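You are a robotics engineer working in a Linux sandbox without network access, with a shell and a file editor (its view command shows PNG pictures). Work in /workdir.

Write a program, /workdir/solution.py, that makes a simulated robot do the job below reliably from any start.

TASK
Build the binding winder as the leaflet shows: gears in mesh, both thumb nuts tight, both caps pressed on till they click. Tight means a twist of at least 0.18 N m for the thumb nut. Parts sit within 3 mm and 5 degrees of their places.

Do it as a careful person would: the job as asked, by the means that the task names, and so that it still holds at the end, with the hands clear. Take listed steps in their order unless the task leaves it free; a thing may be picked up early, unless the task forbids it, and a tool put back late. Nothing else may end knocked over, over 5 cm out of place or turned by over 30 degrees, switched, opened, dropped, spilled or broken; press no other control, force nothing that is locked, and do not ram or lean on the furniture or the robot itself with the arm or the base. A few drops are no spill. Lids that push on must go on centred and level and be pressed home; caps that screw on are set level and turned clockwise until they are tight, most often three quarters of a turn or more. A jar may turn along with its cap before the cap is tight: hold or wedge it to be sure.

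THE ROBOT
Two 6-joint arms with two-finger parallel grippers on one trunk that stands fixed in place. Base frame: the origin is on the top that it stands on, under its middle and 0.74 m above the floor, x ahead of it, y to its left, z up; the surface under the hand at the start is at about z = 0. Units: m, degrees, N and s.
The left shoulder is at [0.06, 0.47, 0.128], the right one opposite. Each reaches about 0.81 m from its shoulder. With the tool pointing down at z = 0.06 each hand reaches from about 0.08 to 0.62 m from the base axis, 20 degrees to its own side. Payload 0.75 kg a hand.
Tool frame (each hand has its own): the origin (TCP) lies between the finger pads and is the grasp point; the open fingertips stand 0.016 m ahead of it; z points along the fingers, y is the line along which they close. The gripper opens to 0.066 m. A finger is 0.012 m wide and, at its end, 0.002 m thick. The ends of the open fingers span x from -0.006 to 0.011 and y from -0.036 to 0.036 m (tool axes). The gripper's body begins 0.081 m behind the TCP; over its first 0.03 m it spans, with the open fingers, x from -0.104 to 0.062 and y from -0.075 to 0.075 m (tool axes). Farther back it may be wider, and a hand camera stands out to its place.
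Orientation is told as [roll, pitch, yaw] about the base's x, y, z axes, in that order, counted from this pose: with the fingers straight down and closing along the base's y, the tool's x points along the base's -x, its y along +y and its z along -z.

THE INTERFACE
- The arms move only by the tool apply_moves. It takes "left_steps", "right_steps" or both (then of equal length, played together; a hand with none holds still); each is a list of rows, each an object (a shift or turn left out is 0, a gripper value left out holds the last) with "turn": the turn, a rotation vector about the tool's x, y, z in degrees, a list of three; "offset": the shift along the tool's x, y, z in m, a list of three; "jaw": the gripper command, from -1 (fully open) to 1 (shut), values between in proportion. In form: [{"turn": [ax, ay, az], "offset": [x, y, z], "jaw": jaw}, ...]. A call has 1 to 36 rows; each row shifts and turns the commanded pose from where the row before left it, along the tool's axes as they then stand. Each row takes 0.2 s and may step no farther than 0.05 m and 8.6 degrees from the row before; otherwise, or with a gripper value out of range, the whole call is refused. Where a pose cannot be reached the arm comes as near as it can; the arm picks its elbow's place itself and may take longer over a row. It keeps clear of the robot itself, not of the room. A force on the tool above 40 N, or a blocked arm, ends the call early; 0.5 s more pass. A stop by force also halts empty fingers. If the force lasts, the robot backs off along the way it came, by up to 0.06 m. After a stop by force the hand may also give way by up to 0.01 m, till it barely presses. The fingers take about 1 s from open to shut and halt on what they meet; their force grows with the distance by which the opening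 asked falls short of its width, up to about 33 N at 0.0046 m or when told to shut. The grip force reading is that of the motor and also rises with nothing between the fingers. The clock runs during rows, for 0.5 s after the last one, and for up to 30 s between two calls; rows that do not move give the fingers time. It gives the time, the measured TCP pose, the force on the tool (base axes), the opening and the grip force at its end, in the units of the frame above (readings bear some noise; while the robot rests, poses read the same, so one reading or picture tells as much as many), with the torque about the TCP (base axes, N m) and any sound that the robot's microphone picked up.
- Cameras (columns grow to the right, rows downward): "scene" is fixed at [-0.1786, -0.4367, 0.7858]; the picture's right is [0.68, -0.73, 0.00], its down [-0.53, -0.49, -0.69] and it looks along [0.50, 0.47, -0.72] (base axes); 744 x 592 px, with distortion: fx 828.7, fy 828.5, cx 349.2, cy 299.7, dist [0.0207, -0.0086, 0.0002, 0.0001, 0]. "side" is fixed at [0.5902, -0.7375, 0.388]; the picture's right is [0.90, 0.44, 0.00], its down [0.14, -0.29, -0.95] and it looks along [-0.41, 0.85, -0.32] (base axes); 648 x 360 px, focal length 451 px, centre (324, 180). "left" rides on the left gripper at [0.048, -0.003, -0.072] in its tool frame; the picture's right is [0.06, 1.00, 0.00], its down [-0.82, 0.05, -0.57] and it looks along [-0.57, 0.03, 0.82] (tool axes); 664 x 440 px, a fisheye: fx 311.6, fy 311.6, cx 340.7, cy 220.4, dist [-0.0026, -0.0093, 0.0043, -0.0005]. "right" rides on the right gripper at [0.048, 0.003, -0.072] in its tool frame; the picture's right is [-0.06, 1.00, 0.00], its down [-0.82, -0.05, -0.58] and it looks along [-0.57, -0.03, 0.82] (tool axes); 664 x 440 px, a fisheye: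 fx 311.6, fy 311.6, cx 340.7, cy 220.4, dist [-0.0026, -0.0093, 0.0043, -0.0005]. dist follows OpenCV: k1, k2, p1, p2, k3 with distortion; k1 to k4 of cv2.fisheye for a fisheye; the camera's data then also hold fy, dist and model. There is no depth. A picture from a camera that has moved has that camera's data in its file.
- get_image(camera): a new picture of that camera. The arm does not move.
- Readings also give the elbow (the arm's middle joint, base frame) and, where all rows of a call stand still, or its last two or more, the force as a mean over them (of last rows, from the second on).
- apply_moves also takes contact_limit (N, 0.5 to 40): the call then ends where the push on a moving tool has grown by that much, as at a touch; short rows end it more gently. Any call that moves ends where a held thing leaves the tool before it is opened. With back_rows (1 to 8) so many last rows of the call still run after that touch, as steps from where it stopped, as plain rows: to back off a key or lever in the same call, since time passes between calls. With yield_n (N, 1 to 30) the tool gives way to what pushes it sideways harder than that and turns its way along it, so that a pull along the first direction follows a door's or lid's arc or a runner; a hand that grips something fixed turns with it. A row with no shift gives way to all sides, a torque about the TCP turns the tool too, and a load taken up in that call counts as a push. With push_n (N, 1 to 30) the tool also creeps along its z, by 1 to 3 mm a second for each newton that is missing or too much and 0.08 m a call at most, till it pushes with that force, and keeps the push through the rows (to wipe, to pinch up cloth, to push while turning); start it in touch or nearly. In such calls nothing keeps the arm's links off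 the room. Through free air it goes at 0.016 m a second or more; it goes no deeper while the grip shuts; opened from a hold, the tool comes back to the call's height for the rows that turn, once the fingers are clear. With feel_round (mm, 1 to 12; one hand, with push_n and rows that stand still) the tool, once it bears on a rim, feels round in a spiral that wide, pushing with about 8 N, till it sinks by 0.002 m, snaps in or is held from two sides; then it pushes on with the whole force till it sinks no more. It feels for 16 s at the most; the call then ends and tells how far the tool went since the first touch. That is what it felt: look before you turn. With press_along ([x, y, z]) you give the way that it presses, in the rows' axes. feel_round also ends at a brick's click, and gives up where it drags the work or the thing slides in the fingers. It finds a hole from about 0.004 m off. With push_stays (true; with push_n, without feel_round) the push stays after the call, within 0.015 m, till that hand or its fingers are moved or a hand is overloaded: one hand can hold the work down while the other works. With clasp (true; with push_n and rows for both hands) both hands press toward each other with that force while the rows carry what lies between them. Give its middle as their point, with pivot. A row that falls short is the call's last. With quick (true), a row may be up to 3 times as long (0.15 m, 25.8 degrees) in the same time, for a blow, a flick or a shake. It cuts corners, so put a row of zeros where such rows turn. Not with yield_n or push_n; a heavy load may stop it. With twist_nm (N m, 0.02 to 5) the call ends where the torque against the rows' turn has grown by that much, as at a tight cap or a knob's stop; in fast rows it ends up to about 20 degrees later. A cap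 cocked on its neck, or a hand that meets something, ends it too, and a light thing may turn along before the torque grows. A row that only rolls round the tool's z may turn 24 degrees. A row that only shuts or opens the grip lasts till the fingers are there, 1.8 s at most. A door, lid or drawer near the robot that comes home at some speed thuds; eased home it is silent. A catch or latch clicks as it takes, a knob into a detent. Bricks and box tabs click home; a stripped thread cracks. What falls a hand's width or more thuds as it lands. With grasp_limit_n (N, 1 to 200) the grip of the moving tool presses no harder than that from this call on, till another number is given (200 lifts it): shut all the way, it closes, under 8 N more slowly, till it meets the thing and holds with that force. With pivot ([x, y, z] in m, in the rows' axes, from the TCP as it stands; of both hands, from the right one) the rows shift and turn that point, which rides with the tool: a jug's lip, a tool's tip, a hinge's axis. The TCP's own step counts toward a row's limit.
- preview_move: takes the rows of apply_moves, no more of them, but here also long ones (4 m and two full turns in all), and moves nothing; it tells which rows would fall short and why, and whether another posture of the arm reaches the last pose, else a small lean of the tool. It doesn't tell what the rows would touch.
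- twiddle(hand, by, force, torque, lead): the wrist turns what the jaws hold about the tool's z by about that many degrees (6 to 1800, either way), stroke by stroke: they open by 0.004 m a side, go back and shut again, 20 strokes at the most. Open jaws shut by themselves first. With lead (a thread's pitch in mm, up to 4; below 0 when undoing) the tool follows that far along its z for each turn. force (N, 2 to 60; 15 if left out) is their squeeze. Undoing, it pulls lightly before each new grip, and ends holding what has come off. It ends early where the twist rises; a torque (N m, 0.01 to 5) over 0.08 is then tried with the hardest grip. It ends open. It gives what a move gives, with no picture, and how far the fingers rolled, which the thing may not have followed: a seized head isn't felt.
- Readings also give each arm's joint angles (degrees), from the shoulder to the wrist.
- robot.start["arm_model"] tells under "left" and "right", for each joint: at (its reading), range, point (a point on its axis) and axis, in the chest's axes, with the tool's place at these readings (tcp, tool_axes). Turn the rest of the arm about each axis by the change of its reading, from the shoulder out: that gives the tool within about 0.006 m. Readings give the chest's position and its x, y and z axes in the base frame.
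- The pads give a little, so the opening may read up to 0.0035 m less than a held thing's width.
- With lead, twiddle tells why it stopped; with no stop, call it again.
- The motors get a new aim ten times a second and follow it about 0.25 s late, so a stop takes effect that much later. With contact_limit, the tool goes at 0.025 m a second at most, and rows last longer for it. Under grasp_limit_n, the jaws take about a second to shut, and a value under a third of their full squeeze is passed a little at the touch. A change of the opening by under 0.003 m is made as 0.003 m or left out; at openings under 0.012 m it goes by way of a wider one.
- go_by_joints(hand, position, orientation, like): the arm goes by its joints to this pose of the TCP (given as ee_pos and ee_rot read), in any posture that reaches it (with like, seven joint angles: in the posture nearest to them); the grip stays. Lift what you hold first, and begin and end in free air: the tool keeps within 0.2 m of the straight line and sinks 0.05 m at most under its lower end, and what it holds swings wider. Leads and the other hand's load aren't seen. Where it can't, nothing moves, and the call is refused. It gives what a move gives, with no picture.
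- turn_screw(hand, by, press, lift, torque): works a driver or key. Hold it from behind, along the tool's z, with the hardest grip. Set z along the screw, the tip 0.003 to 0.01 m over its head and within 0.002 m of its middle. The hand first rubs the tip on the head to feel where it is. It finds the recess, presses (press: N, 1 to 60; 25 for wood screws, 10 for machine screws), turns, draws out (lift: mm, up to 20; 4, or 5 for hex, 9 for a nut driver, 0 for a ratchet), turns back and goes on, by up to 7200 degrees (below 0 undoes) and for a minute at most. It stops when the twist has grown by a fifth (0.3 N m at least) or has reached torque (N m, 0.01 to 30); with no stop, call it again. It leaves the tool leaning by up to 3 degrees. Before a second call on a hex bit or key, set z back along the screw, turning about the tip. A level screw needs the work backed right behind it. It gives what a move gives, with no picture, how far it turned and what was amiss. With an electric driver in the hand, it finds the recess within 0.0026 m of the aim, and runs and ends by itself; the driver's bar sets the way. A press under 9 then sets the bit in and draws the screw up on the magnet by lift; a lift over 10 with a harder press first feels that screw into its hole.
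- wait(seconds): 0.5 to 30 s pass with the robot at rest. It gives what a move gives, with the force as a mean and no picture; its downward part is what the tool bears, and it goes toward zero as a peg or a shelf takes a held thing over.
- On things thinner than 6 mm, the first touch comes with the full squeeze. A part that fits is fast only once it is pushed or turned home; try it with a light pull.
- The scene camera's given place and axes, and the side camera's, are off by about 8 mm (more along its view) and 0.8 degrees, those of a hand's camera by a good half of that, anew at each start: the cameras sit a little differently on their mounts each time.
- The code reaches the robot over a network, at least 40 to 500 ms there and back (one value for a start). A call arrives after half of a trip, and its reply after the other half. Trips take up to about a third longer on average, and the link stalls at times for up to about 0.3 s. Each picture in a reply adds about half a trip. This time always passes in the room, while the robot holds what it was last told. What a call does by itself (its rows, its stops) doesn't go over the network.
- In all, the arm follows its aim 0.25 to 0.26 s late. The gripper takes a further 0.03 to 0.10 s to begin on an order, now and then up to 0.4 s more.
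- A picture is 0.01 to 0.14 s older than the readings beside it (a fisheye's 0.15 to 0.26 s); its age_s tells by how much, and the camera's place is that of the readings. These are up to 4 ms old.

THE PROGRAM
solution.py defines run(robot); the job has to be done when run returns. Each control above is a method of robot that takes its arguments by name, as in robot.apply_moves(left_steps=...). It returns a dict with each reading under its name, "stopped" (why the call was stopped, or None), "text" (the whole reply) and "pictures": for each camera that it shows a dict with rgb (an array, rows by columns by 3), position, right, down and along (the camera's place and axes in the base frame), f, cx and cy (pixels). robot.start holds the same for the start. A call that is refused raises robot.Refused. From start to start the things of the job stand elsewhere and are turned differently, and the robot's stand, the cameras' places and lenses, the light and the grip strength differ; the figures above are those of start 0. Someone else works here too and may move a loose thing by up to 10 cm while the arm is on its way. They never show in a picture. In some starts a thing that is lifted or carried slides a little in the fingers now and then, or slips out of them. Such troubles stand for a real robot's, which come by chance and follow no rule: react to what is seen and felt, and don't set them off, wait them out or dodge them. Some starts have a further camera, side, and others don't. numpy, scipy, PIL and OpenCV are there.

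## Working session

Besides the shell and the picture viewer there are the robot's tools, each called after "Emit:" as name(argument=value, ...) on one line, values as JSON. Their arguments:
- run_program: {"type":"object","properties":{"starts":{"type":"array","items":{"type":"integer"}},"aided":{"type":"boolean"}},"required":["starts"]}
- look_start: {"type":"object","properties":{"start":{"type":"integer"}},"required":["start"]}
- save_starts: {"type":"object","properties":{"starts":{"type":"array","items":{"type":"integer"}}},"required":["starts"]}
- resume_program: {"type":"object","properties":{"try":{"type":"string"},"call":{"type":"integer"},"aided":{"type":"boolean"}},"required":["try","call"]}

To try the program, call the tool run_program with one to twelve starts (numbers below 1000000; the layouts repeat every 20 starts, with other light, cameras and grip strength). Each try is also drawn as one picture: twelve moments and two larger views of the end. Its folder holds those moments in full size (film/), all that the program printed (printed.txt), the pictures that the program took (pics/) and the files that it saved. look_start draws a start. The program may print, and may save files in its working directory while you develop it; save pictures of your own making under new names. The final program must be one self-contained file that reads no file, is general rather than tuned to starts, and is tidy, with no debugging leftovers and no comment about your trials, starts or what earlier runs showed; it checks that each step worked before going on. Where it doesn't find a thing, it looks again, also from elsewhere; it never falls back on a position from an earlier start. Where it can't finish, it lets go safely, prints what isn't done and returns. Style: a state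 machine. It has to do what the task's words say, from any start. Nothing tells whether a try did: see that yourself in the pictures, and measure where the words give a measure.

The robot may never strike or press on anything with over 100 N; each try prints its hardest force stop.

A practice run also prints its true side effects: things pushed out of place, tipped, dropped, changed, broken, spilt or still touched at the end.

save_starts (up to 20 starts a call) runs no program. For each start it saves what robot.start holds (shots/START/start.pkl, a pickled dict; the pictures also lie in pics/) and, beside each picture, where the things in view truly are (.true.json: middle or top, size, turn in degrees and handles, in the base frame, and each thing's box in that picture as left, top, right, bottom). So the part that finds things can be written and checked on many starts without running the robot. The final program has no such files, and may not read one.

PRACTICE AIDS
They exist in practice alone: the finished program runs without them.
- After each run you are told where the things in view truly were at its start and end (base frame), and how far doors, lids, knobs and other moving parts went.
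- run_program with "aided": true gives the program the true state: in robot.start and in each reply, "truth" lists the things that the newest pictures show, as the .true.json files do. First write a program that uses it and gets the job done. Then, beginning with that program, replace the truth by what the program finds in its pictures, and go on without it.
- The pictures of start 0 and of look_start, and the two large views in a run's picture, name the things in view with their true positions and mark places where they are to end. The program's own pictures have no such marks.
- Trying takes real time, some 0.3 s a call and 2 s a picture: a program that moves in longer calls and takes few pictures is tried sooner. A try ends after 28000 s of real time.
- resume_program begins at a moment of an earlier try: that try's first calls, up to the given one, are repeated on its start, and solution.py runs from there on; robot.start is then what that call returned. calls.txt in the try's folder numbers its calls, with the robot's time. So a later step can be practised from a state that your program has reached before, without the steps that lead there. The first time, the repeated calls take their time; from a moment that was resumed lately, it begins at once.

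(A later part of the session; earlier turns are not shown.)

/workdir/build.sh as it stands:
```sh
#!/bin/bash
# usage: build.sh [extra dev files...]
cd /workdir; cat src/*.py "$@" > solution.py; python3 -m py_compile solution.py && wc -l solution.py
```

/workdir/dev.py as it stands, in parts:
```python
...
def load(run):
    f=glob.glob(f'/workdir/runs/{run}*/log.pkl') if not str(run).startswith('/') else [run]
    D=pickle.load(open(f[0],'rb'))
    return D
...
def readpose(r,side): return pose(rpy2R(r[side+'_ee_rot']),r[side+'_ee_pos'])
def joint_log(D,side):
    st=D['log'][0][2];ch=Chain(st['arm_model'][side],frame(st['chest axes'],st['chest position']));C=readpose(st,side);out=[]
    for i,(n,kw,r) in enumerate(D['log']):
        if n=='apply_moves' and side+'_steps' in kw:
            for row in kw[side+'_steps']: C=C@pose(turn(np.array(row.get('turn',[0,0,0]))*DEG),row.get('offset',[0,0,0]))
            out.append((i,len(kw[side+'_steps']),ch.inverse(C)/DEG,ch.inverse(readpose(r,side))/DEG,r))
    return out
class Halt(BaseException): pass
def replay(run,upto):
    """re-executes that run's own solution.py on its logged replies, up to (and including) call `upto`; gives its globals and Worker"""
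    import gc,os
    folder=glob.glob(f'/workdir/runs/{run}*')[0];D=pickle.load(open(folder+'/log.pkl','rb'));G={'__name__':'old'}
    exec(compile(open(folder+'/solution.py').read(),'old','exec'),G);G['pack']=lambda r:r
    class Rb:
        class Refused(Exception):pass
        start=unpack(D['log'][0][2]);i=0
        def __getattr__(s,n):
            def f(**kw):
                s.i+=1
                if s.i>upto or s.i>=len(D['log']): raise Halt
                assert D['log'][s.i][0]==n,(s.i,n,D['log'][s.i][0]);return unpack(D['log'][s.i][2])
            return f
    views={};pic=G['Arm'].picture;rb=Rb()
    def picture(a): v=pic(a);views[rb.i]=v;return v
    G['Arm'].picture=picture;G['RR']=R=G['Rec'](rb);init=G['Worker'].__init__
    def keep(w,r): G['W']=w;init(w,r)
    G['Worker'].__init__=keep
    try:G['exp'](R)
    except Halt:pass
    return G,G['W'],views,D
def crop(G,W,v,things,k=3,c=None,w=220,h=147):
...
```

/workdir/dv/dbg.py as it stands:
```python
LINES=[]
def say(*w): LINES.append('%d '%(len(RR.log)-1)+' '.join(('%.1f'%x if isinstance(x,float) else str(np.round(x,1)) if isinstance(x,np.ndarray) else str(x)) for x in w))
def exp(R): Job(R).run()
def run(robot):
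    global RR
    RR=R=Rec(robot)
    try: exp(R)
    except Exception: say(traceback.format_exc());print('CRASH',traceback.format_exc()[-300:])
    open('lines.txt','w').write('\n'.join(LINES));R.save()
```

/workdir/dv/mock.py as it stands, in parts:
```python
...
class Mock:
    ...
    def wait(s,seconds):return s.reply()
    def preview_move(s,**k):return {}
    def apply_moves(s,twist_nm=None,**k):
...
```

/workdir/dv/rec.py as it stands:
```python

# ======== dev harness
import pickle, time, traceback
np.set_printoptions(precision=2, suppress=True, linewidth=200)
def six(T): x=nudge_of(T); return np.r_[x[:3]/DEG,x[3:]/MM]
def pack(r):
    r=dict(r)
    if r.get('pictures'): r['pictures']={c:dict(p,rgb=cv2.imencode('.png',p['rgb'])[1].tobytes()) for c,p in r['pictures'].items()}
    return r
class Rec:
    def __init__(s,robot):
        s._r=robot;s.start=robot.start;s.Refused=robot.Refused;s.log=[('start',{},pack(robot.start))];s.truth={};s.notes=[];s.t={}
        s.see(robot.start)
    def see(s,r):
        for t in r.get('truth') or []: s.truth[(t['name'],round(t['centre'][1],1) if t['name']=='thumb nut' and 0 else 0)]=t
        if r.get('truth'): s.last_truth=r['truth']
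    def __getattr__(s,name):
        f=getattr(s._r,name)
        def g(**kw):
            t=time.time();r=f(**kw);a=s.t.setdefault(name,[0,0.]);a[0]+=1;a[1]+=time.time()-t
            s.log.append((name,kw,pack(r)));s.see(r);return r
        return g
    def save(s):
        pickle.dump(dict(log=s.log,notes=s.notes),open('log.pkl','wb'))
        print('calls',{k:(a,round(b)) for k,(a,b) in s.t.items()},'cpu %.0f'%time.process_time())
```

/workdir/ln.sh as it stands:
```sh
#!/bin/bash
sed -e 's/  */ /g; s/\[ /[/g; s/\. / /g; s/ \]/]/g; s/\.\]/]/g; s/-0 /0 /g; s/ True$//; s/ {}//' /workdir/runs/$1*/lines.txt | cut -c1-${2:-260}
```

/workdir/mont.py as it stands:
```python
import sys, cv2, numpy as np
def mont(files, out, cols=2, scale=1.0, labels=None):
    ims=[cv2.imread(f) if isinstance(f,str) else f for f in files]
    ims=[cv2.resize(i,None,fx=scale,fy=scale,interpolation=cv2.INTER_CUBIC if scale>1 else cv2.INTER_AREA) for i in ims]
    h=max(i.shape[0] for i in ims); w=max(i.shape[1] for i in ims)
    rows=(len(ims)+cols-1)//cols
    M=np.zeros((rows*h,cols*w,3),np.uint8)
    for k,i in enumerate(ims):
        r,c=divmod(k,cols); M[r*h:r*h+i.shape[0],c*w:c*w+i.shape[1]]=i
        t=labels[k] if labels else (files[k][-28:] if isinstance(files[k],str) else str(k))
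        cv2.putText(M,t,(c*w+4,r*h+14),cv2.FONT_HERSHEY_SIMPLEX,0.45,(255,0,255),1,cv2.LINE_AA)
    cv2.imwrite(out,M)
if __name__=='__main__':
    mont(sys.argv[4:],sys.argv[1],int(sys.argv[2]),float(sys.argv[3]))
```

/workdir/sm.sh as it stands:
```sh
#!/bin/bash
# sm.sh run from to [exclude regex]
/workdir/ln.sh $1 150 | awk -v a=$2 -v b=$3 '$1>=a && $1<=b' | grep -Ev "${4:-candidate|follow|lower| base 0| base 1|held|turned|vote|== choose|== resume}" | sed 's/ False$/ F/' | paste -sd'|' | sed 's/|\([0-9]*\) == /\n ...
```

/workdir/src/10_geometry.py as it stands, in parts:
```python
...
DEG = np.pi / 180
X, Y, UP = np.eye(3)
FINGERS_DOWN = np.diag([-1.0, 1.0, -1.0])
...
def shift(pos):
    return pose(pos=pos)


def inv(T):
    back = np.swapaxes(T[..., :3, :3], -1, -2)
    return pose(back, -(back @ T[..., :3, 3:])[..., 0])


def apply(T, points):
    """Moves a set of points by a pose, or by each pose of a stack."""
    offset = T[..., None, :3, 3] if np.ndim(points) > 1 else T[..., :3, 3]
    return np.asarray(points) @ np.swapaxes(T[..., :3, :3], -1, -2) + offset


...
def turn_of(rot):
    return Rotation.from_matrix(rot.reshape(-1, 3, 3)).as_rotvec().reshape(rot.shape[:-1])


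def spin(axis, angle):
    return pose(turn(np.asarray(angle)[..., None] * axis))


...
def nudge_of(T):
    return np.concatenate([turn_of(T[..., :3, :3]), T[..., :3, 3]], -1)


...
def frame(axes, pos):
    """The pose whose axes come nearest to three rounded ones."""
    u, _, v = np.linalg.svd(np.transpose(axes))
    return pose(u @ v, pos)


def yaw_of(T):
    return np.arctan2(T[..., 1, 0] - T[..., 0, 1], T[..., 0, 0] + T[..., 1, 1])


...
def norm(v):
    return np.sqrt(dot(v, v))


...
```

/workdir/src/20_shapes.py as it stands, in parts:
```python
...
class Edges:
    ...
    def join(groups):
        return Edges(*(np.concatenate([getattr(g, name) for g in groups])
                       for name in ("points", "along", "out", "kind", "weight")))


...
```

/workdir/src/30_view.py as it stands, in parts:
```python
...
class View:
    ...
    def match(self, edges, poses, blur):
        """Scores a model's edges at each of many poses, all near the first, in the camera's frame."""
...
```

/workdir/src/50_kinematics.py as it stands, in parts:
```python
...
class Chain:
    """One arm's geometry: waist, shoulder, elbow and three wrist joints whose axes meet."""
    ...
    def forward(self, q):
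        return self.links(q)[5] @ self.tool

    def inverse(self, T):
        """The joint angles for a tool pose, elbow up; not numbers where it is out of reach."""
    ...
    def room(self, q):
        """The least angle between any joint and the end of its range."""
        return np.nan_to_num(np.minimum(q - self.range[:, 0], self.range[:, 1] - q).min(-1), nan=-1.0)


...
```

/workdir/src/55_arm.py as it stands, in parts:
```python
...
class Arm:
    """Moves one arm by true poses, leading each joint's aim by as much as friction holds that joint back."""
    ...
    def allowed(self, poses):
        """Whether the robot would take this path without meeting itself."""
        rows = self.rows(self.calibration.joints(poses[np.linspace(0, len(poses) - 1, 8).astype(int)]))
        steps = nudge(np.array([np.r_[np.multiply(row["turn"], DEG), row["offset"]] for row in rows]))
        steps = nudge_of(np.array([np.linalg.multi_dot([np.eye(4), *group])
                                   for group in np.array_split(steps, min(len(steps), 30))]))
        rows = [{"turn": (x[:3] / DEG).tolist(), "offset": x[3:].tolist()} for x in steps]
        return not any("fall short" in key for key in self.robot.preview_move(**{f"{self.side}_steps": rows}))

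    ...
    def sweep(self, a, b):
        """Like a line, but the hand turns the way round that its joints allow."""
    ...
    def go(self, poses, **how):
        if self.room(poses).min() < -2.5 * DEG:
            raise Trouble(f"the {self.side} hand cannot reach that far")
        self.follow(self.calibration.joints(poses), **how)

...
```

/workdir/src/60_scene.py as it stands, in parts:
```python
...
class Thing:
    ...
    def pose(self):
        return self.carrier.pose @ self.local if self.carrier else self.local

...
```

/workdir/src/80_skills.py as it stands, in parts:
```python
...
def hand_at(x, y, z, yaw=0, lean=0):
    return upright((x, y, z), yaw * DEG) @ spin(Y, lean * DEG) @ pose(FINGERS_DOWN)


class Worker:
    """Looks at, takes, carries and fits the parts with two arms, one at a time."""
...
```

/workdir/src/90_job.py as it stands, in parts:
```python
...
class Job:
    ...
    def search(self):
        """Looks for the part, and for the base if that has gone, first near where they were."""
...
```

Emit:
run_program(starts=[0,1], aided=true)

```text
start 0: the program ran to its end; ended at 166 s after 133 calls; force stops 0; side effects: none; picture: runs/013_start0/film.png
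truly, at the start (base frame, m): large gear middle [0.214, -0.177, 0.038], turned 16.0 degrees; small gear middle [0.15, -0.028, 0.031], turned -98.0 degrees; middle gear middle [0.181, 0.042, 0.02], turned 102.0 degrees; bridge plate middle [0.445, 0.05, 0.028], turned -90.0 degrees; crank middle [0.36, -0.305, 0.032], turned -117.0 degrees; binding reel middle [0.367, 0.302, 0.024], turned -153.0 degrees; thumb nut middle [0.499, 0.248, 0.02], turned 1.0 degrees; thumb nut middle [0.358, -0.137, 0.02], turned 152.0 degrees; crank cap middle [0.461, -0.119, 0.019], turned 110.0 degrees; reel cap middle [0.371, 0.231, 0.019], turned -102.0 degrees; winder base middle [0.305, 0.05, 0.041], turned -90.0 degrees; grey project board middle [0.35, 0.05, 0.012], turned -90.0 degrees; turned star flag middle [0.395, -0.394, 0.001], its own corners [[0.422, -0.432, 0.001], [0.42, -0.356, 0.001], [0.322, -0.394, 0.0], [0.322, -0.394, 0.0]], 100% lying open; turned holly flag middle [0.267, -0.396, 0.001], its own corners [[0.291, -0.435, 0.001], [0.294, -0.36, 0.001], [0.193, -0.393, 0.0], [0.193, -0.393, 0.0]], 100% lying open; turned deer flag middle [0.394, -0.505, 0.001], its own corners [[0.42, -0.543, 0.001], [0.42, -0.467, 0.001], [0.32, -0.505, 0.001], [0.32, -0.505, 0.001]], 100% lying open; winder leaflet middle [0.629, 0.033, 0.133], turned -91.0 degrees
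truly, at the end (base frame, m): large gear middle [0.214, -0.177, 0.038], turned 16.0 degrees; small gear middle [0.15, -0.028, 0.031], turned -98.0 degrees; middle gear middle [0.181, 0.042, 0.02], turned 102.0 degrees; bridge plate middle [0.445, 0.05, 0.028], turned -90.0 degrees; crank middle [0.36, -0.305, 0.032], turned -117.0 degrees; binding reel middle [0.367, 0.302, 0.024], turned -153.0 degrees; thumb nut middle [0.499, 0.248, 0.02], turned 1.0 degrees; thumb nut middle [0.358, -0.137, 0.02], turned 152.0 degrees; crank cap middle [0.461, -0.119, 0.019], turned 110.0 degrees; reel cap middle [0.371, 0.231, 0.019], turned -102.0 degrees; winder base middle [0.305, 0.05, 0.041], turned -90.0 degrees; grey project board middle [0.35, 0.05, 0.012], turned -90.0 degrees; turned star flag middle [0.395, -0.394, 0.001], its own corners [[0.422, -0.432, 0.001], [0.42, -0.356, 0.001], [0.322, -0.394, 0.0], [0.322, -0.394, 0.0]], 100% lying open; turned holly flag middle [0.267, -0.396, 0.001], its own corners [[0.291, -0.435, 0.001], [0.294, -0.36, 0.001], [0.193, -0.393, 0.0], [0.193, -0.393, 0.0]], 100% lying open; winder leaflet middle [0.629, 0.033, 0.133], turned -91.0 degrees; turned deer flag middle [0.394, -0.505, 0.001], its own corners [[0.42, -0.543, 0.001], [0.42, -0.467, 0.001], [0.32, -0.505, 0.001], [0.32, -0.505, 0.001]], 100% lying open
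calls {'apply_moves': (133, 167)} cpu 1

start 1: the program ran to its end; ended at 164 s after 133 calls; force stops 0; side effects: none; picture: runs/013_start1/film.png
truly, at the start (base frame, m): large gear middle [0.265, -0.195, 0.038], turned -168.0 degrees; small gear middle [0.23, 0.463, 0.043], turned -40.0 degrees; middle gear middle [0.21, 0.29, 0.023], turned 154.0 degrees; bridge plate middle [0.445, 0.1, 0.028], turned -90.0 degrees; crank middle [0.37, -0.262, 0.032], turned 158.0 degrees; binding reel middle [0.417, 0.385, 0.024], turned -105.0 degrees; thumb nut middle [0.456, 0.272, 0.02], turned -88.0 degrees; thumb nut middle [0.438, -0.113, 0.02], turned 44.0 degrees; crank cap middle [0.495, -0.039, 0.019], turned -56.0 degrees; reel cap middle [0.392, 0.238, 0.019], turned 102.0 degrees; winder base middle [0.305, 0.1, 0.041], turned -90.0 degrees; grey project board middle [0.35, 0.1, 0.012], turned -90.0 degrees; winder leaflet middle [0.625, 0.1, 0.133], turned -90.0 degrees; turned star flag middle [0.395, -0.344, 0.001], its own corners [[0.422, -0.382, 0.001], [0.42, -0.306, 0.001], [0.322, -0.344, 0.0], [0.322, -0.344, 0.0]], 100% lying open; turned holly flag middle [0.267, -0.346, 0.001], its own corners [[0.291, -0.385, 0.001], [0.294, -0.31, 0.001], [0.193, -0.343, 0.0], [0.193, -0.343, 0.0]], 100% lying open; turned deer flag middle [0.394, -0.455, 0.001], its own corners [[0.42, -0.493, 0.001], [0.42, -0.417, 0.001], [0.32, -0.455, 0.001], [0.32, -0.455, 0.001]], 100% lying open
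truly, at the end (base frame, m): large gear middle [0.265, -0.195, 0.038], turned -168.0 degrees; small gear middle [0.23, 0.463, 0.043], turned -40.0 degrees; middle gear middle [0.21, 0.29, 0.023], turned 154.0 degrees; bridge plate middle [0.445, 0.1, 0.028], turned -90.0 degrees; crank middle [0.37, -0.262, 0.032], turned 158.0 degrees; binding reel middle [0.417, 0.385, 0.024], turned -105.0 degrees; thumb nut middle [0.456, 0.272, 0.02], turned -88.0 degrees; thumb nut middle [0.438, -0.113, 0.02], turned 44.0 degrees; crank cap middle [0.495, -0.039, 0.019], turned -56.0 degrees; reel cap middle [0.392, 0.238, 0.019], turned 102.0 degrees; winder base middle [0.305, 0.1, 0.041], turned -90.0 degrees; grey project board middle [0.35, 0.1, 0.012], turned -90.0 degrees; turned star flag middle [0.395, -0.344, 0.001], its own corners [[0.422, -0.382, 0.001], [0.42, -0.306, 0.001], [0.322, -0.344, 0.0], [0.322, -0.344, 0.0]], 100% lying open; turned holly flag middle [0.267, -0.346, 0.001], its own corners [[0.291, -0.385, 0.001], [0.294, -0.31, 0.001], [0.193, -0.343, 0.0], [0.193, -0.343, 0.0]], 100% lying open; winder leaflet middle [0.625, 0.1, 0.133], turned -90.0 degrees; turned deer flag middle [0.394, -0.455, 0.001], its own corners [[0.42, -0.493, 0.001], [0.42, -0.417, 0.001], [0.32, -0.455, 0.001], [0.32, -0.455, 0.001]], 100% lying open
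calls {'apply_moves': (133, 166)} cpu 1
```

```bash
cd /workdir; for k in 0 1; do ./ln.sh 013_start$k 400| cut -d' ' -f2-; done
```

```text
ramp 0 0/16 10/10 5/8 0/12 3/12 0/16 0/20 1/23 0/27 5/18 1/13 0/9 1/4 -1/1 0/-2 0/-7 2/-13 0/-17 0/-21 0/-25 -1/-28 [2 3 5 1 6 4]
ramp 2 12/8 6/13 21/3 -1/17 16/13 0/25 19/17 39/-9 3/0 -5/17 3/26 7/6 0/-5 -1/-15 -1/-25 -4/-33 -6/-39 -22/-28 -14/-26 -9/-28 -42/1 -3/-7 5/-24 -32/-3 -7/-8 [2 3 12 3 10 4]
ramp 1 1/10 4/20 -5/40 28/26 2/39 10/43 18/39 9/45 0/30 3/12 -1/-1 1/-18 0/-32 2/-50 -1/-63 -2/-76 0/-90 -6/-99 -5/-108 -12/-111 -2/-123 -11/-127 -12/-130 -6/-138 [1 6 6 2 10 1]
fast 4 130/5 -139/-4 148/-3 -111/-41 98/10 -106/-33 130/-13 -125/-37 [2 7 7 10 124 4]
fast 4 32/9 -41/-29 69/-18 -24/-74 1/4 -54/-21 33/24 1/-56 [2 3 5 4 32 3]
3row 4 101/41 -103/-54 131/13 -137/-48 95/55 -99/-45 [2 3 9 5 112 9]
fast 3 148/19 -121/-9 110/29 -120/0 110/40 -102/-6 102/40 -101/-7 [2 4 7 115 16 6]
fast 3 40/32 -30/-16 40/22 -70/13 52/40 -20/-19 0/60 -20/1 [2 3 6 34 10 4]
3row 3 160/41 -138/-19 137/42 -140/-16 161/21 -191/13 [2 1 5 155 21 5]
fast 0 27/0 -16/-22 9/7 -1/-31 0/9 0/-30 [9 4 6 0 3 11]
fast 2 146/16 -105/-28 106/14 -108/-26 110/13 -140/3 [3 4 119 2 14 5]
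fast 1 127/62 -29/-128 6/85 -17/-117 56/46 -49/-123 [2 48 10 3 16 4]
ramp 0 0/10 8/5 0/9 10/3 1/5 0/9 6/6 0/9 7/6 1/0 5/-8 0/-12 0/-16 -1/-19 0/-23 2/-29 0/-33 -1/-36 -6/-33 -1/-36 -1/-38 [3 3 5 1 4 4]
ramp 2 18/36 43/5 4/13 17/8 -3/23 55/-19 3/-11 0/0 15/-3 -6/15 3/24 0/12 2/-1 1/-14 -4/-21 -13/-20 -38/5 -3/-3 -6/-8 -36/15 2/0 -6/-4 -9/-7 -11/-7 -6/-13 [2 3 13 3 10 5]
ramp 1 3/-4 3/7 36/-14 3/-3 -1/13 2/25 2/38 13/40 0/24 7/1 -10/-2 13/-30 -1/-44 -6/-53 2/-70 -2/-82 0/-97 -2/-109 -8/-116 -3/-127 -11/-131 -1/-145 -47/-112 0/-127 [1 8 10 2 17 1]
fast 4 132/10 -110/-29 108/11 -78/-59 98/-8 -137/-20 156/-26 -143/-32 [2 5 8 7 121 2]
fast 4 5/41 11/-49 27/2 -40/-37 9/33 11/-58 18/3 -13/-62 [1 6 11 2 17 1]
3row 4 163/-26 -167/-59 140/0 -122/-78 99/22 -164/-13 [1 6 9 4 143 2]
fast 3 130/56 -108/15 89/75 -80/6 99/56 -101/7 103/53 -132/36 [3 4 5 106 17 7]
fast 3 39/76 -40/36 71/45 -39/5 19/65 -40/26 39/66 -40/26 [3 3 5 42 7 9]
3row 3 170/56 -170/26 169/57 -149/7 141/66 -150/16 [2 3 8 159 13 5]
fast 0 30/-2 -2/-39 1/-1 -5/-35 0/5 -6/-27 [8 3 7 2 17 5]
fast 2 131/19 -130/0 87/61 -47/-41 66/41 -96/-11 [2 3 93 5 16 7]
fast 1 155/26 -60/-132 58/28 -23/-167 44/8 -87/-123 [4 72 12 9 20 6]
```

```bash
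cd /workdir; cat > t.py <<'E'
import re,glob
for f in sorted(glob.glob('runs/011*/lines.txt')):
    part=None;out=[];aim=None
    for l in open(f):
        m=re.match(r'\d+ == mount (.*) [\d.]+',l)
        if m: part=m.group(1).replace(' gear','').replace('bridge ','').replace('thumb ','')
        m=re.match(r'\d+ aimed \[(.*)\]',l)
        if m: aim=list(map(float,m.group(1).split()))
        m=re.match(r'\d+ gate ([\d.]+) \[(.*)\]',l)
        if m and aim:
            g=list(map(float,m.group(2).split()));ok=g[5]<float(m.group(1))-1.8
            out.append('%s %.1f%s'%(part[:5],(aim[3]**2+aim[4]**2)**.5,'' if ok and (g[3]**2+g[4]**2)**.5<2.2 else 'X(%.0f,%.0f)'%((g[3]**2+g[4]**2)**.5,g[5]-float(m.group(1)))));aim=None
    print(f[9:16],', '.join(out))
E
python3 t.py
```

```text
start22 large 0.5X(9,-0), large 0.4, middl 0.6, small 0.7, small 0.9, small 0.1, small 0.7, small 0.5, small 0.4, small 1.5, plate 0.6, nut 1.7X(4,1), nut 0.4X(1,0), nut 1.0X(1,-0), nut 1.0, nut 0.9, reel 0.3, crank 0.7, crank 0.3, reel  1.2
start23 
start24 large 0.2, middl 0.3, small 0.4, plate 0.7X(5,0), plate 0.6
start25 
start27 large 2.0X(2,0), large 0.1, middl 0.5, middl 1.3, small 0.3, plate 0.5, nut 0.4, nut 3.1X(5,-1), nut 0.5X(3,-1), nut 1.0X(4,-2)
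start30 large 1.5X(3,-0), large 1.1X(7,-0), large 1.3, middl 1.1, small 1.2, small 0.7, plate 0.4, nut 0.4
```

```bash
cd /workdir; cat > t.py <<'E'
from dev import *
def taus(ch,q,r,side):
    T=ch.forward(q);V=ch.forward(q+1e-5*np.eye(6))
    Jv=(V[:,:3,3]-T[:3,3])/1e-5;Jw=turn_of(V[:,:3,:3]@T[:3,:3].T)/1e-5
    return -(Jv@r[side+'_wrist_force']+Jw@r[side+'_torque'])
for run,side,lo,hi in (('013_start0','left',2,999),('013_start1','left',2,999),('011_start30','left',93,135),('011_start30','right',297,359)):
    D=load(run);st=D['log'][0][2];ch=Chain(st['arm_model'][side],frame(st['chest axes'],st['chest position']))
    L=[l for l in joint_log(D,side) if lo<=l[0]<=hi]
    O=np.array([a-q for i,n,a,q,r in L]);Tq=np.array([taus(ch,q*DEG,r,side) for i,n,a,q,r in L])
    print(run,side,len(L))
    for j in range(6):
        k,c=np.polyfit(O[:,j],Tq[:,j],1);res=Tq[:,j]-k*O[:,j]-c
        print('  j',j,'k %.2f Nm/deg zero at %.2f resid %.3f Nm = %.2f deg; off sd %.2f tau range %.2f %.2f'%(k,-c/k,res.std(),res.std()/abs(k),O[:,j].std(),*np.percentile(Tq[:,j],[5,95])))
print(D['log'][313][2]['text'])
E
python3 t.py
```

```text
013_start0 left 132
  j 0 k 0.47 Nm/deg zero at -0.10 resid 0.256 Nm = 0.54 deg; off sd 0.11 tau range -0.41 0.42
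  j 1 k 0.78 Nm/deg zero at -0.11 resid 0.659 Nm = 0.85 deg; off sd 0.49 tau range -1.26 1.08
  j 2 k 4.04 Nm/deg zero at 0.05 resid 1.225 Nm = 0.30 deg; off sd 0.16 tau range -2.26 2.20
  j 3 k 0.20 Nm/deg zero at 0.20 resid 0.127 Nm = 0.64 deg; off sd 0.12 tau range -0.20 0.20
  j 4 k 1.86 Nm/deg zero at -0.19 resid 0.889 Nm = 0.48 deg; off sd 0.19 tau range -1.35 1.79
  j 5 k -0.00 Nm/deg zero at -2.38 resid 0.024 Nm = 13.19 deg; off sd 0.10 tau range -0.04 0.04
013_start1 left 132
  j 0 k 0.57 Nm/deg zero at -0.13 resid 0.234 Nm = 0.41 deg; off sd 0.09 tau range -0.44 0.35
  j 1 k 0.73 Nm/deg zero at -0.10 resid 0.643 Nm = 0.88 deg; off sd 0.42 tau range -1.31 0.96
  j 2 k 1.35 Nm/deg zero at 0.19 resid 1.405 Nm = 1.04 deg; off sd 0.17 tau range -2.34 2.05
  j 3 k 0.23 Nm/deg zero at 0.43 resid 0.108 Nm = 0.46 deg; off sd 0.12 tau range -0.23 0.17
  j 4 k 2.28 Nm/deg zero at -0.22 resid 0.846 Nm = 0.37 deg; off sd 0.22 tau range -1.34 1.60
  j 5 k 0.01 Nm/deg zero at 0.22 resid 0.022 Nm = 1.49 deg; off sd 0.16 tau range -0.04 0.03
011_start30 left 38
  j 0 k 0.40 Nm/deg zero at 0.03 resid 0.253 Nm = 0.63 deg; off sd 0.10 tau range -0.39 0.40
  j 1 k 1.69 Nm/deg zero at -0.24 resid 0.699 Nm = 0.41 deg; off sd 0.80 tau range -1.97 2.07
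  j 2 k 2.76 Nm/deg zero at -0.20 resid 0.954 Nm = 0.35 deg; off sd 0.24 tau range -1.40 2.24
  j 3 k 0.09 Nm/deg zero at 0.26 resid 0.086 Nm = 0.96 deg; off sd 0.21 tau range -0.18 0.12
  j 4 k -0.07 Nm/deg zero at 2.72 resid 0.809 Nm = 11.06 deg; off sd 0.25 tau range -1.12 1.51
  j 5 k -0.01 Nm/deg zero at -0.70 resid 0.032 Nm = 3.49 deg; off sd 0.20 tau range -0.05 0.05
011_start30 right 57
  j 0 k 0.40 Nm/deg zero at 0.06 resid 0.296 Nm = 0.74 deg; off sd 0.15 tau range -0.54 0.35
  j 1 k 0.73 Nm/deg zero at -0.66 resid 0.755 Nm = 1.04 deg; off sd 0.72 tau range -1.21 1.51
  j 2 k 2.62 Nm/deg zero at 0.01 resid 1.408 Nm = 0.54 deg; off sd 0.21 tau range -1.87 2.94
  j 3 k 0.25 Nm/deg zero at 0.38 resid 0.134 Nm = 0.53 deg; off sd 0.20 tau range -0.24 0.19
  j 4 k 0.81 Nm/deg zero at -0.51 resid 1.154 Nm = 1.43 deg; off sd 0.19 tau range -1.35 2.20
  j 5 k 0.07 Nm/deg zero at -0.29 resid 0.028 Nm = 0.40 deg; off sd 0.23 tau range -0.05 0.06
clock: 464.0
left_ee_pos: [0.3953, 0.3549, 0.2]
left_ee_rot: [-1.3, -3.4, -14.2]
left_wrist_force: [0.0, -0.5, -0.8]
left_mean force: [0.77, -0.26, -0.28]
left_torque: [0.01, -0.02, -0.01]
left_finger_gap: 0.0536
left_gripper_force: 0.1
left_joint angles: [18.4, -3.0, 0.0, 98.9, 1.0, 80.6, 4.0]
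left_elbow: [0.1019, 0.456, 0.4311]
right_ee_pos: [0.3034, -0.0215, 0.0842]
right_ee_rot: [1.5, 1.4, -137.4]
right_wrist_force: [-1.3, -3.2, 3.0]
right_mean force: [-1.37, -1.64, 3.67]
right_torque: [0.22, 0.07, 0.0]
right_finger_gap: 0.0251
right_gripper_force: 32.9
right_joint angles: [62.2, 33.2, 0.0, 68.9, -1.9, 77.1, -160.0]
right_elbow: [0.16, -0.2811, 0.347]
right joints allow a turn about the tool's z of: [330.0, -10.0]
chest position: [-0.0001, 0.0001, 0.128]
chest axes: [[1.0, 0.0, 0.0], [0.0, 1.0, 0.0], [0.0, 0.0, 1.0]]
```

```bash
cd /workdir; cat > t.py <<'E'
from dev import *
for run,side,lo,hi in (('013_start0','left',2,999),('013_start1','left',2,999)):
    D=load(run);st=D['log'][0][2];ch=Chain(st['arm_model'][side],frame(st['chest axes'],st['chest position']))
    L=[l for l in joint_log(D,side) if lo<=l[0]<=hi]
    O=np.array([a-q for i,n,a,q,r in L]);W=np.array([np.r_[r[side+'_wrist_force'],r[side+'_torque']] for i,n,a,q,r in L])
    q=L[5][3]*DEG;T=ch.forward(q);V=ch.forward(q+1e-5*np.eye(6));Jv=(V[:,:3,3]-T[:3,3])/1e-5;Jw=turn_of(V[:,:3,:3]@T[:3,:3].T)/1e-5
    A=np.c_[O,np.ones(len(O))];C=np.linalg.lstsq(A,W,rcond=None)[0];print(C.T,'resid',(W-A@C).std(0))
    print('sd',W.std(0));
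    if run[-1]=='0':print(np.linalg.inv(np.c_[Jv,Jw]))
    print('mean force' , [k for k in L[5][4] if 'mean' in k])
E
python3 t.py
```

```text
[[  2.34  -2.22   7.75   2.26   6.74  -3.34  -0.33]
 [ -2.21   4.02 -13.88  -2.96 -12.61   5.33   0.6 ]
 [  1.55   2.2    6.28   1.77   3.46  -1.17   0.14]
 [  0.3    0.1    0.16   0.29  -0.08   0.05   0.02]
 [ -0.04   0.05   0.14  -0.    -0.06  -0.12   0.  ]
 [ -0.05   0.01   0.02  -0.03  -0.    -0.     0.  ]] resid [1.44 2.61 1.31 0.13 0.1  0.02]
sd [2.41 4.38 1.84 0.15 0.11 0.02]
[[-1.78  1.92 -3.14 -0.02  1.21 -1.78]
 [-1.03 -3.32  5.42 -0.01 -2.1  -1.02]
 [ 0.   -0.41 -2.68  0.    3.09 -0.01]
 [ 0.21  0.66 -1.08 -0.5   1.28  0.26]
 [-0.35  0.38 -0.62  0.86  0.74 -0.45]
 [-0.01  0.   -0.    0.01  0.    0.99]]
mean force []
[[ -1.3   -3.59   5.54  -1.34   7.47   0.76  -0.39]
 [  4.38   5.98  -8.92   2.01 -12.55  -1.42   0.88]
 [ -1.23   1.4    4.98  -1.57   4.12   1.01   0.76]
 [ -0.09   0.03   0.01  -0.01  -0.07   0.12   0.  ]
 [ -0.01   0.03   0.07  -0.31  -0.03  -0.     0.11]
 [  0.     0.01   0.    -0.02  -0.01  -0.02   0.01]] resid [1.58 2.61 1.23 0.12 0.1  0.02]
sd [2.65 4.43 1.7  0.12 0.11 0.02]
mean force []
```

```bash
cd /workdir; cat > t.py <<'E'
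from dev import *
for run,side,rng in(('011_start22','left',(618,675)),('011_start27','right',(0,999)),('011_start22','right',(0,999))):
  D=load(run);L={l[0]:l for l in joint_log(D,side)};out=[]
  pulls=[int(l.split()[0]) for l in open(f'runs/{run}/lines.txt') if ' pull ' in l or ('stroke' in l and 'True' in l)]
  for i in pulls:
    if not rng[0]<=i<=rng[1] or i not in L: continue
    r=D['log'][i][2];T=r['truth'];b=[t for t in T if t['name']=='winder base'][0];p=np.array(r[side+'_ee_pos'])
    n=min([t for t in T if t['name']=='thumb nut'],key=lambda t:norm(np.array(t['centre'])-p))
    tw=-readpose(r,side)[:3,2]@r[side+'_torque']
    out.append('%d q%.1f n%d b%d t%.0f g%.0f'%(i,L[i][3][5],n['yaw'],b['yaw'],tw*100,r[side+'_gripper_force']))
    if r['stopped']:out.append(r['stopped'])
  print(run,side,' | '.join(out))
E
python3 t.py
```

```text
011_start22 left 619 q-94.4 n136 b-91 t-17 g31 | stopped in row 16 (left hand): the torque grew by the amount asked; the commanded pose is now the measured one | 620 q-94.7 n136 b-91 t14 g31 | 621 q-96.5 n135 b-91 t25 g31 | 622 q-99.0 n134 b-91 t28 g31 | 623 q-101.5 n133 b-91 t23 g31 | 624 q-104.4 n132 b-91 t21 g31 | 625 q-106.6 n132 b-91 t23 g32 | 626 q-109.4 n132 b-91 t18 g30 | 627 q-111.4 n132 b-91 t23 g31 | 628 q-114.0 n132 b-91 t29 g31 | 629 q-116.5 n131 b-91 t27 g31 | 630 q-119.0 n131 b-91 t27 g31 | 631 q-121.2 n130 b-91 t25 g31 | 632 q-125.0 n130 b-91 t13 g31 | 633 q-127.3 n130 b-91 t17 g31 | 634 q-129.1 n130 b-91 t26 g31 | 644 q149.8 n130 b-91 t-20 g30 | stopped in row 3 (left hand): the torque grew by the amount asked; the commanded pose is now the measured one | 645 q149.5 n130 b-91 t16 g31 | 646 q146.8 n130 b-91 t10 g31 | 647 q145.0 n130 b-91 t21 g31 | 648 q142.9 n129 b-91 t30 g31 | 649 q140.8 n129 b-91 t33 g31 | 666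 q146.0 n128 b-91 t-19 g31 | stopped in row 3 (left hand): the torque grew by the amount asked; the commanded pose is now the measured one | 667 q145.9 n129 b-91 t11 g31 | 668 q144.0 n128 b-91 t23 g31 | 669 q141.7 n128 b-91 t26 g31 | 670 q139.2 n128 b-91 t27 g31 | 671 q136.9 n128 b-91 t28 g31 | 672 q134.6 n128 b-91 t29 g31 | 673 q132.1 n128 b-91 t33 g31
011_start27 right 309 q93.6 n2 b-91 t-17 g33 | stopped in row 16 (right hand): the torque grew by the amount asked; the commanded pose is now the measured one | 310 q93.8 n2 b-91 t15 g33 | 311 q96.4 n-1 b-91 t16 g33 | 312 q98.5 n-3 b-91 t18 g33 | 313 q100.8 n-5 b-91 t25 g33 | 314 q103.1 n-6 b-91 t32 g33 | 315 q106.2 n-7 b-91 t24 g33 | 316 q108.2 n-7 b-91 t29 g33 | 317 q110.8 n-8 b-91 t29 g33
011_start22 right 508 q89.8 n153 b-91 t-17 g31 | stopped in row 15 (right hand): the torque grew by the amount asked; the commanded pose is now the measured one | 509 q89.9 n153 b-91 t22 g31 | 510 q91.9 n152 b-91 t25 g31 | 511 q94.6 n152 b-91 t26 g31 | 512 q97.0 n152 b-91 t26 g31 | 513 q99.6 n151 b-91 t20 g31 | 514 q102.4 n151 b-91 t16 g31 | 515 q105.2 n151 b-91 t14 g31 | 516 q107.6 n151 b-91 t12 g31 | 517 q110.3 n151 b-91 t10 g31 | 518 q112.9 n151 b-91 t16 g31 | 519 q114.9 n151 b-91 t18 g30 | 520 q117.7 n151 b-91 t18 g31 | 521 q120.1 n150 b-91 t20 g31 | 522 q122.5 n150 b-91 t20 g31 | 523 q125.0 n150 b-91 t23 g31 | 529 q-158.5 n150 b-91 t-11 g31 | stopped in row 3 (right hand): the torque grew by the amount asked; the commanded pose is now the measured one | 530 q-158.7 n150 b-91 t22 g31 | 531 q-156.6 n150 b-91 t34 g31 | 532 q-154.3 n150 b-91 t36 g31
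```

```bash
cd /workdir; ./sm.sh 011_start25 0 2000 "" 420 | head -14; cat > t.py <<'E'
from dev import *
import collections
for run in('011_start25','011_start30'):
  D=load(run);n=0
  for i,(name,kw,r) in enumerate(D['log']):
    if name=='preview_move' and any('fall short' in k for k in r):
        n+=1
        if n<6:print(run,i,len(list(kw.values())[0]),r['text'][:330].replace('\n',' | '))
  print(n)
E
python3 t.py
```

```text
0 == survey None 0.0
32 search middle gear 54.9
57 plan large gear 122.5|57 right True lean 0.0 at [178.1 -116.9 8.5] 12.2 yaw 80.1 74.4|58 right True lean 0.0 at [178.1 -116.9 8.5] 12.2 yaw 50.1 44.4|59 right True lean 0.0 at [178.1 -116.9 8.5] 12.2 yaw 110.1 104.4|60 right True lean 0.0 at [178.1 -116.9 8.5] 12.2 yaw 140.1 44.4|61 right True lean 0.0 at [178.1 -116.9 8.5] 12.2 yaw 170.1 74.4|62 right True lean 0.0 at [178.1 -116.9 8.5] 12.2 yaw 20.1 104.4
64 pick large gear 122.5|65 TROUBLE the right arm would meet the robot on that way
65 recover large gear 122.5
67 search large gear 130.5
92 plan large gear 191.2|92 right True lean 0.0 at [178.1 -117 8.3] 12.1 yaw 20.1 104.4
94 pick large gear 191.2|95 TROUBLE the right arm would meet the robot on that way
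95 recover large gear 191.2
97 search large gear 196.7
106 plan large gear 211.8|106 right True lean 0.0 at [178.1 -117 8.3] 11.9 yaw 20.1 104.6
108 pick large gear 211.8|109 TROUBLE the right arm would meet the robot on that way
109 recover large gear 211.8
111 search large gear 217.1|143 no view found no free way for the right hand
011_start25 58 16 right hand would fall short: row 16 (row 16: the arm would meet the robot's body; short by 0.013 m and 0.0 degrees; no clear posture reaches the last pose from here; it does with the tool turned by [-8.0, 13.0, -2.0] degrees about the base axes)
011_start25 59 14 right hand would fall short: row 11, 12 (row 11: the arm would meet the robot's body; short by 0.007 m and 1.0 degrees; no clear posture reaches the last pose from here; it does with the tool turned by [-11.0, 10.0, -3.0] degrees about the base axes)
011_start25 60 18 right hand would fall short: row 16, 17 (row 16: the arm would meet the robot's body; short by 0.026 m and 2.0 degrees; no clear posture reaches the last pose from here; it does with the tool turned by [-13.0, 7.0, -3.0] degrees about the base axes)
011_start25 61 22 right hand would fall short: row 20 (row 20: the arm would meet the robot's body; short by 0.016 m and 5.0 degrees; no clear posture reaches the last pose from here; it does with the tool turned by [-11.0, 10.0, -3.0] degrees about the base axes)
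011_start25 62 25 right hand would fall short: row 23 (row 23: the arm would meet the robot's body; short by 0.005 m and 6.0 degrees; no clear posture reaches the last pose from here; it does with the tool turned by [-8.0, 13.0, -2.0] degrees about the base axes)
14
011_start30 68 14 left hand would fall short: row 10, 11 (row 10: the arm would meet the robot's body; short by 0.013 m and 2.0 degrees; no clear posture reaches the last pose from here; it does with the tool turned by [-6.0, 14.0, -2.0] degrees about the base axes)
011_start30 69 15 left hand would fall short: row 11, 12, 15 (row 11: the arm would meet the robot's body; short by 0.015 m and 3.0 degrees; no clear posture reaches the last pose from here; it does with the tool turned by [2.0, 15.0, 0.0] degrees about the base axes)
011_start30 70 14 left hand would fall short: row 10, 11 (row 10: the arm would meet the robot's body; short by 0.012 m and 1.0 degrees; no clear posture reaches the last pose from here; it does with the tool turned by [-12.0, 9.0, -3.0] degrees about the base axes)
011_start30 71 14 left hand would fall short: row 10, 11 (row 10: the arm would meet the robot's body; short by 0.011 m and 0.0 degrees; no clear posture reaches the last pose from here; it does with the tool turned by [-9.0, 12.0, -2.0] degrees about the base axes)
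011_start30 72 13 left hand would fall short: row 9, 10, 11 (row 9: the arm would meet the robot's body; short by 0.005 m and 1.0 degrees; no clear posture reaches the last pose from here; it does with the tool turned by [-6.0, 14.0, -2.0] degrees about the base axes)
9
```

```bash
cd /workdir; cat > dv/x4.py <<'E'
def exp(R):
    import re
    out=[]
    for side,s in(('right',-1),('left',1)):
        arm=Arm(R,side)
        arm.go(arm.sweep(arm.tool,hand_at(.32,.2*s,.16,-45*s)))
        for y,z,yaw,tilt in itertools.product((.22,.12,.04,-.04,-.12),(.04,.13),(-45,0,45,90,135,180),(-14,0,14)):
            if side=='left' and (z>.1 or tilt>0): continue
            P=np.array([shift((x,y*s,z))@spin(Y,tilt*DEG)@hand_at(0,0,0,-yaw*s) for x in np.arange(.28,.05,-.008)])
            q=arm.chain.inverse(P[0])
            if np.isnan(q).any() or arm.chain.room(q)<0: continue
            lead=arm.chain.forward(arm.aim+np.linspace(0,1,5)[:,None]*(q-arm.aim))
            C=np.concatenate([lead,P[1:]])
            rows=[{"turn":(x[:3]/DEG).tolist(),"offset":x[3:].tolist()} for x in nudge_of(inv(C[:-1])@C[1:])]
            try:r=R.preview_move(**{side+'_steps':rows})
            except R.Refused as e: say('refused',e);continue
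            m=re.search(r'\(row (\d+): ([^;]*)',r['text'])
            out.append((side,C,int(m.group(1)) if m else None,m.group(2) if m else None))
        arm.go(arm.sweep(arm.tool,Worker.PARKING[side]))
    R.notes=out
E
./build.sh dv/rec.py dv/dbg.py dv/x4.py
```

```text
2136 solution.py
```

Emit:
run_program(starts=[0], aided=true)

```text
start 0: the program ran to its end; ended at 66 s after 190 calls; force stops 0; side effects: none; picture: runs/014_start0/film.png
truly, at the start (base frame, m): large gear middle [0.214, -0.177, 0.038], turned 16.0 degrees; small gear middle [0.15, -0.028, 0.031], turned -98.0 degrees; middle gear middle [0.181, 0.042, 0.02], turned 102.0 degrees; bridge plate middle [0.445, 0.05, 0.028], turned -90.0 degrees; crank middle [0.36, -0.305, 0.032], turned -117.0 degrees; binding reel middle [0.367, 0.302, 0.024], turned -153.0 degrees; thumb nut middle [0.499, 0.248, 0.02], turned 1.0 degrees; thumb nut middle [0.358, -0.137, 0.02], turned 152.0 degrees; crank cap middle [0.461, -0.119, 0.019], turned 110.0 degrees; reel cap middle [0.371, 0.231, 0.019], turned -102.0 degrees; winder base middle [0.305, 0.05, 0.041], turned -90.0 degrees; grey project board middle [0.35, 0.05, 0.012], turned -90.0 degrees; turned star flag middle [0.395, -0.394, 0.001], its own corners [[0.422, -0.432, 0.001], [0.42, -0.356, 0.001], [0.322, -0.394, 0.0], [0.322, -0.394, 0.0]], 100% lying open; turned holly flag middle [0.267, -0.396, 0.001], its own corners [[0.291, -0.435, 0.001], [0.294, -0.36, 0.001], [0.193, -0.393, 0.0], [0.193, -0.393, 0.0]], 100% lying open; turned deer flag middle [0.394, -0.505, 0.001], its own corners [[0.42, -0.543, 0.001], [0.42, -0.467, 0.001], [0.32, -0.505, 0.001], [0.32, -0.505, 0.001]], 100% lying open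; winder leaflet middle [0.629, 0.033, 0.133], turned -91.0 degrees
truly, at the end (base frame, m): large gear middle [0.214, -0.177, 0.038], turned 16.0 degrees; small gear middle [0.15, -0.028, 0.031], turned -98.0 degrees; middle gear middle [0.181, 0.042, 0.02], turned 102.0 degrees; bridge plate middle [0.445, 0.05, 0.028], turned -90.0 degrees; crank middle [0.36, -0.305, 0.032], turned -117.0 degrees; binding reel middle [0.367, 0.302, 0.024], turned -153.0 degrees; thumb nut middle [0.499, 0.248, 0.02], turned 1.0 degrees; thumb nut middle [0.358, -0.137, 0.02], turned 152.0 degrees; crank cap middle [0.461, -0.119, 0.019], turned 110.0 degrees; reel cap middle [0.371, 0.231, 0.019], turned -102.0 degrees; turned star flag middle [0.395, -0.394, 0.001], its own corners [[0.422, -0.432, 0.001], [0.42, -0.356, 0.001], [0.322, -0.394, 0.0], [0.322, -0.394, 0.0]], 100% lying open; turned holly flag middle [0.267, -0.396, 0.001], its own corners [[0.291, -0.435, 0.001], [0.294, -0.36, 0.001], [0.193, -0.393, 0.0], [0.193, -0.393, 0.0]], 100% lying open; turned deer flag middle [0.394, -0.505, 0.001], its own corners [[0.42, -0.543, 0.001], [0.42, -0.467, 0.001], [0.32, -0.505, 0.001], [0.32, -0.505, 0.001]], 100% lying open; turned forest flag middle [0.259, -0.521, 0.001], its own corners [[0.272, -0.565, 0.001], [0.295, -0.493, 0.001], [0.189, -0.5, 0.0], [0.189, -0.5, 0.0]], 100% lying open; winder base middle [0.305, 0.05, 0.041], turned -90.0 degrees; grey project board middle [0.35, 0.05, 0.012], turned -90.0 degrees
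calls {'apply_moves': (4, 18), 'preview_move': (186, 197)} cpu 2
```

```bash
cd /workdir; cat > t.py <<'E'
from dev import *
import collections
D=load('014');st=D['log'][0][2];N=D['notes']
print(collections.Counter(n[3] for n in N))
ch={s:Chain(st['arm_model'][s],frame(st['chest axes'],st['chest position'])) for s in('left','right')}
print(ch['right'].points*1000,ch['right'].wrist*1000)
G=collections.defaultdict(list)
for side,C,row,why in N:
    if side!='right':continue
    T=C[row] if row else C[-1]
    w=apply(T,ch[side].wrist);tilt=round(np.degrees(np.arcsin(-T[0,2])))
    G[(round(C[-1][1,3]*1000),round(C[-1][2,3]*1000),tilt)].append('%4.0f:%3.0f%s'%(yaw_of(T@pose(FINGERS_DOWN))/DEG,T[0,3]*1000,'' if row and 'body' in why else '*' if row else '-')+('!' if row and row<5 else ''))
for k,v in G.items():print(k,' '.join(v))
E
python3 t.py
```

```text
Counter({"the arm would meet the robot's body": 186})
[[  59.9 -470.    80. ]
 [  59.9 -470.   128. ]
 [ 108.2 -430.9  427.5]
 [ 263.5 -304.9  427.9]
 [ 341.2 -241.9  428. ]
 [ 339.8 -242.8  323.3]] [  -0.09    0.05 -199.72]
(-220, 40, -14)  -45:160    0:160   45:160   90:160  135:160 -180:160
(-220, 40, 0)  -45:112    0:112   45:112   90:112  135:112 -180:112
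(-220, 40, 14)  -45: 64    0: 64   45: 64   90: 64  135: 64 -180: 64
(-220, 130, -14)  -45:160    0:160   45:160   90:160  135:160 -180:160
(-220, 130, 0)  -45:112    0:112   45:112   90:112  135:112 -180:112
(-220, 130, 14)  -45: 64    0: 64   45: 64   90: 64  135: 64 -180: 64
(-120, 40, -14)  -45:184    0:184   45:184   90:184  135:184 -180:184
(-120, 40, 0)  -45:136    0:136   45:136   90:136  135:136 -180:136
(-120, 40, 14)  -45: 88    0: 88   45: 88   90: 88  135: 88 -180: 88
(-120, 130, -14)  -45:184    0:184   45:184   90:184  135:184 -180:184
(-120, 130, 0)  -45:136    0:136   45:136   90:136  135:136 -180:136
(-120, 130, 14)  -45: 88    0: 88   45: 88   90: 88  135: 88 -180: 88
(-40, 40, -14)  -45:200    0:200   45:200   90:200  135:200 -180:200
(-40, 40, 0)  -45:152    0:152   45:152   90:152  135:152 -180:152
(-40, 40, 14)  -45:104    0:104   45:104   90:104  135:104 -180:104
(-40, 130, -14)  -45:200    0:208   45:200   90:208  135:200 -180:200
(-40, 130, 0)  -45:160    0:152   45:160   90:152  135:160 -180:152
(-40, 130, 14)  -45:104    0:104   45:104   90:104  135:104 -180:104
(40, 40, -14)  -45:224    0:224   45:224   90:224  135:224 -180:224
(40, 40, 0)  -45:176    0:168   45:176   90:168  135:176 -180:176
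(40, 40, 14)  -45:128    0:128   45:128   90:128  135:128 -180:128
(40, 130, -14)  -45:224    0:224   45:224   90:224  135:224 -180:224
(40, 130, 0)  -45:176    0:176   45:176   90:176  135:176 -180:176
```

```bash
cd /workdir; cat > t.py <<'E'
from dev import *
import collections
D=load('014');st=D['log'][0][2];N=D['notes']
ch={s:Chain(st['arm_model'][s],frame(st['chest axes'],st['chest position'])) for s in('left','right')}
G=collections.defaultdict(list)
for side,C,row,why in N:
    G[side,round(C[-1][1,3]*1000)].append([ch[side].inverse(C[row-1])[0]/DEG,ch[side].inverse(C[row])[0]/DEG])
for k,v in G.items():v=np.array(v);print(k,'free max %.1f blocked min %.1f'%(np.abs(v[:,0]).max(),np.abs(v[:,1]).min()),np.sign(v[0,0]),len(v))
print(ch['left'].range/DEG,ch['right'].range/DEG)
for k in (1,5,9,13):
    s=pickle.load(open(f'shots/{k}/start.pkl','rb'));print(s['chest position'],s['arm_model']['left']['point'][0],s['arm_model']['left']['range'][0])
E
python3 t.py
```

```text
('right', -220) free max 76.6 blocked min 78.1 1.0 36
('right', -120) free max 76.6 blocked min 77.7 1.0 36
('right', -40) free max 77.0 blocked min 76.9 1.0 36
('right', 40) free max 77.2 blocked min 77.1 1.0 30
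('left', 220) free max 76.6 blocked min 78.2 1.0 12
('left', 120) free max 76.5 blocked min 77.7 1.0 12
('left', 40) free max 76.9 blocked min 76.9 1.0 12
('left', -40) free max 76.4 blocked min 77.2 1.0 12
[[-175.  175.]
 [-104.   70.]
 [   2.  178.]
 [-175.  175.]
 [-105.  126.]
 [-175.  175.]] [[-175.  175.]
 [-104.   70.]
 [   2.  178.]
 [-175.  175.]
 [-105.  126.]
 [-175.  175.]]
[0.0, 0.0002, 0.1279] [0.06, 0.47, -0.048] [-175.0, 175.0]
[0.0, -0.0001, 0.128] [0.06, 0.47, -0.048] [-175.0, 175.0]
[0.0, -0.0001, 0.1279] [0.06, 0.47, -0.048] [-175.0, 175.0]
[0.0001, -0.0002, 0.128] [0.06, 0.47, -0.048] [-175.0, 175.0]
```

```bash
cd /workdir; python3 - <<'E'
s=open('dev.py').read()
s=s.replace("""G['RR']=R=G['Rec'](rb);init=G['Worker'].__init__
    def keep(w,r): G['W']=w;init(w,r)
    G['Worker'].__init__=keep
    try:G['exp'](R)
    except Halt:pass
    return G,G['W'],views,D""","""G['RR']=R=G['Rec'](rb)
    if patch:patch(G)
    J=G['Job'](R)
    try:J.run()
    except Halt:pass
    return G,J,views,D""").replace("def replay(run,upto):","def replay(run,upto,patch=None):")
s+='''
def tr(D,i,name):
    "newest truth entries of that name at call i"
    for k in range(i,-1,-1):
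        T=[t for t in D['log'][k][2].get('truth') or [] if t['name']==name]
        if T:return [(np.round(np.array(t['centre'])*1000).astype(int).tolist(),t['yaw'],t['tilt']) for t in T]
'''
open('dev.py','w').write(s)
E
cat > t.py <<'E'
from dev import *
G,J,V,D=replay('011_start30',32)
print([(i,v.oriented) for i,v in V.items()]);print(G['LINES'])
ims=[]
for i,v in V.items():
    im=np.uint8(v.rgb[...,::-1]).copy();cv2.putText(im,f'{i} {v.oriented}',(10,40),0,1.2,(0,0,255),2);ims.append(cv2.resize(im,None,fx=.5,fy=.5))
cv2.imwrite('o.png',np.vstack([np.hstack(ims[:5]),np.hstack((ims[5:]+[0*ims[0]]*5)[:5])]))
E
python3 t.py
```

```text
survey: the board and the base were not seen well enough
[(4, False), (7, False), (10, False), (13, False), (16, False), (20, True), (23, True), (26, True), (29, True), (32, True)]
['0 == survey None 0.0', '32 TROUBLE the board and the base were not seen well enough', '32 == recover None 45.8']
```

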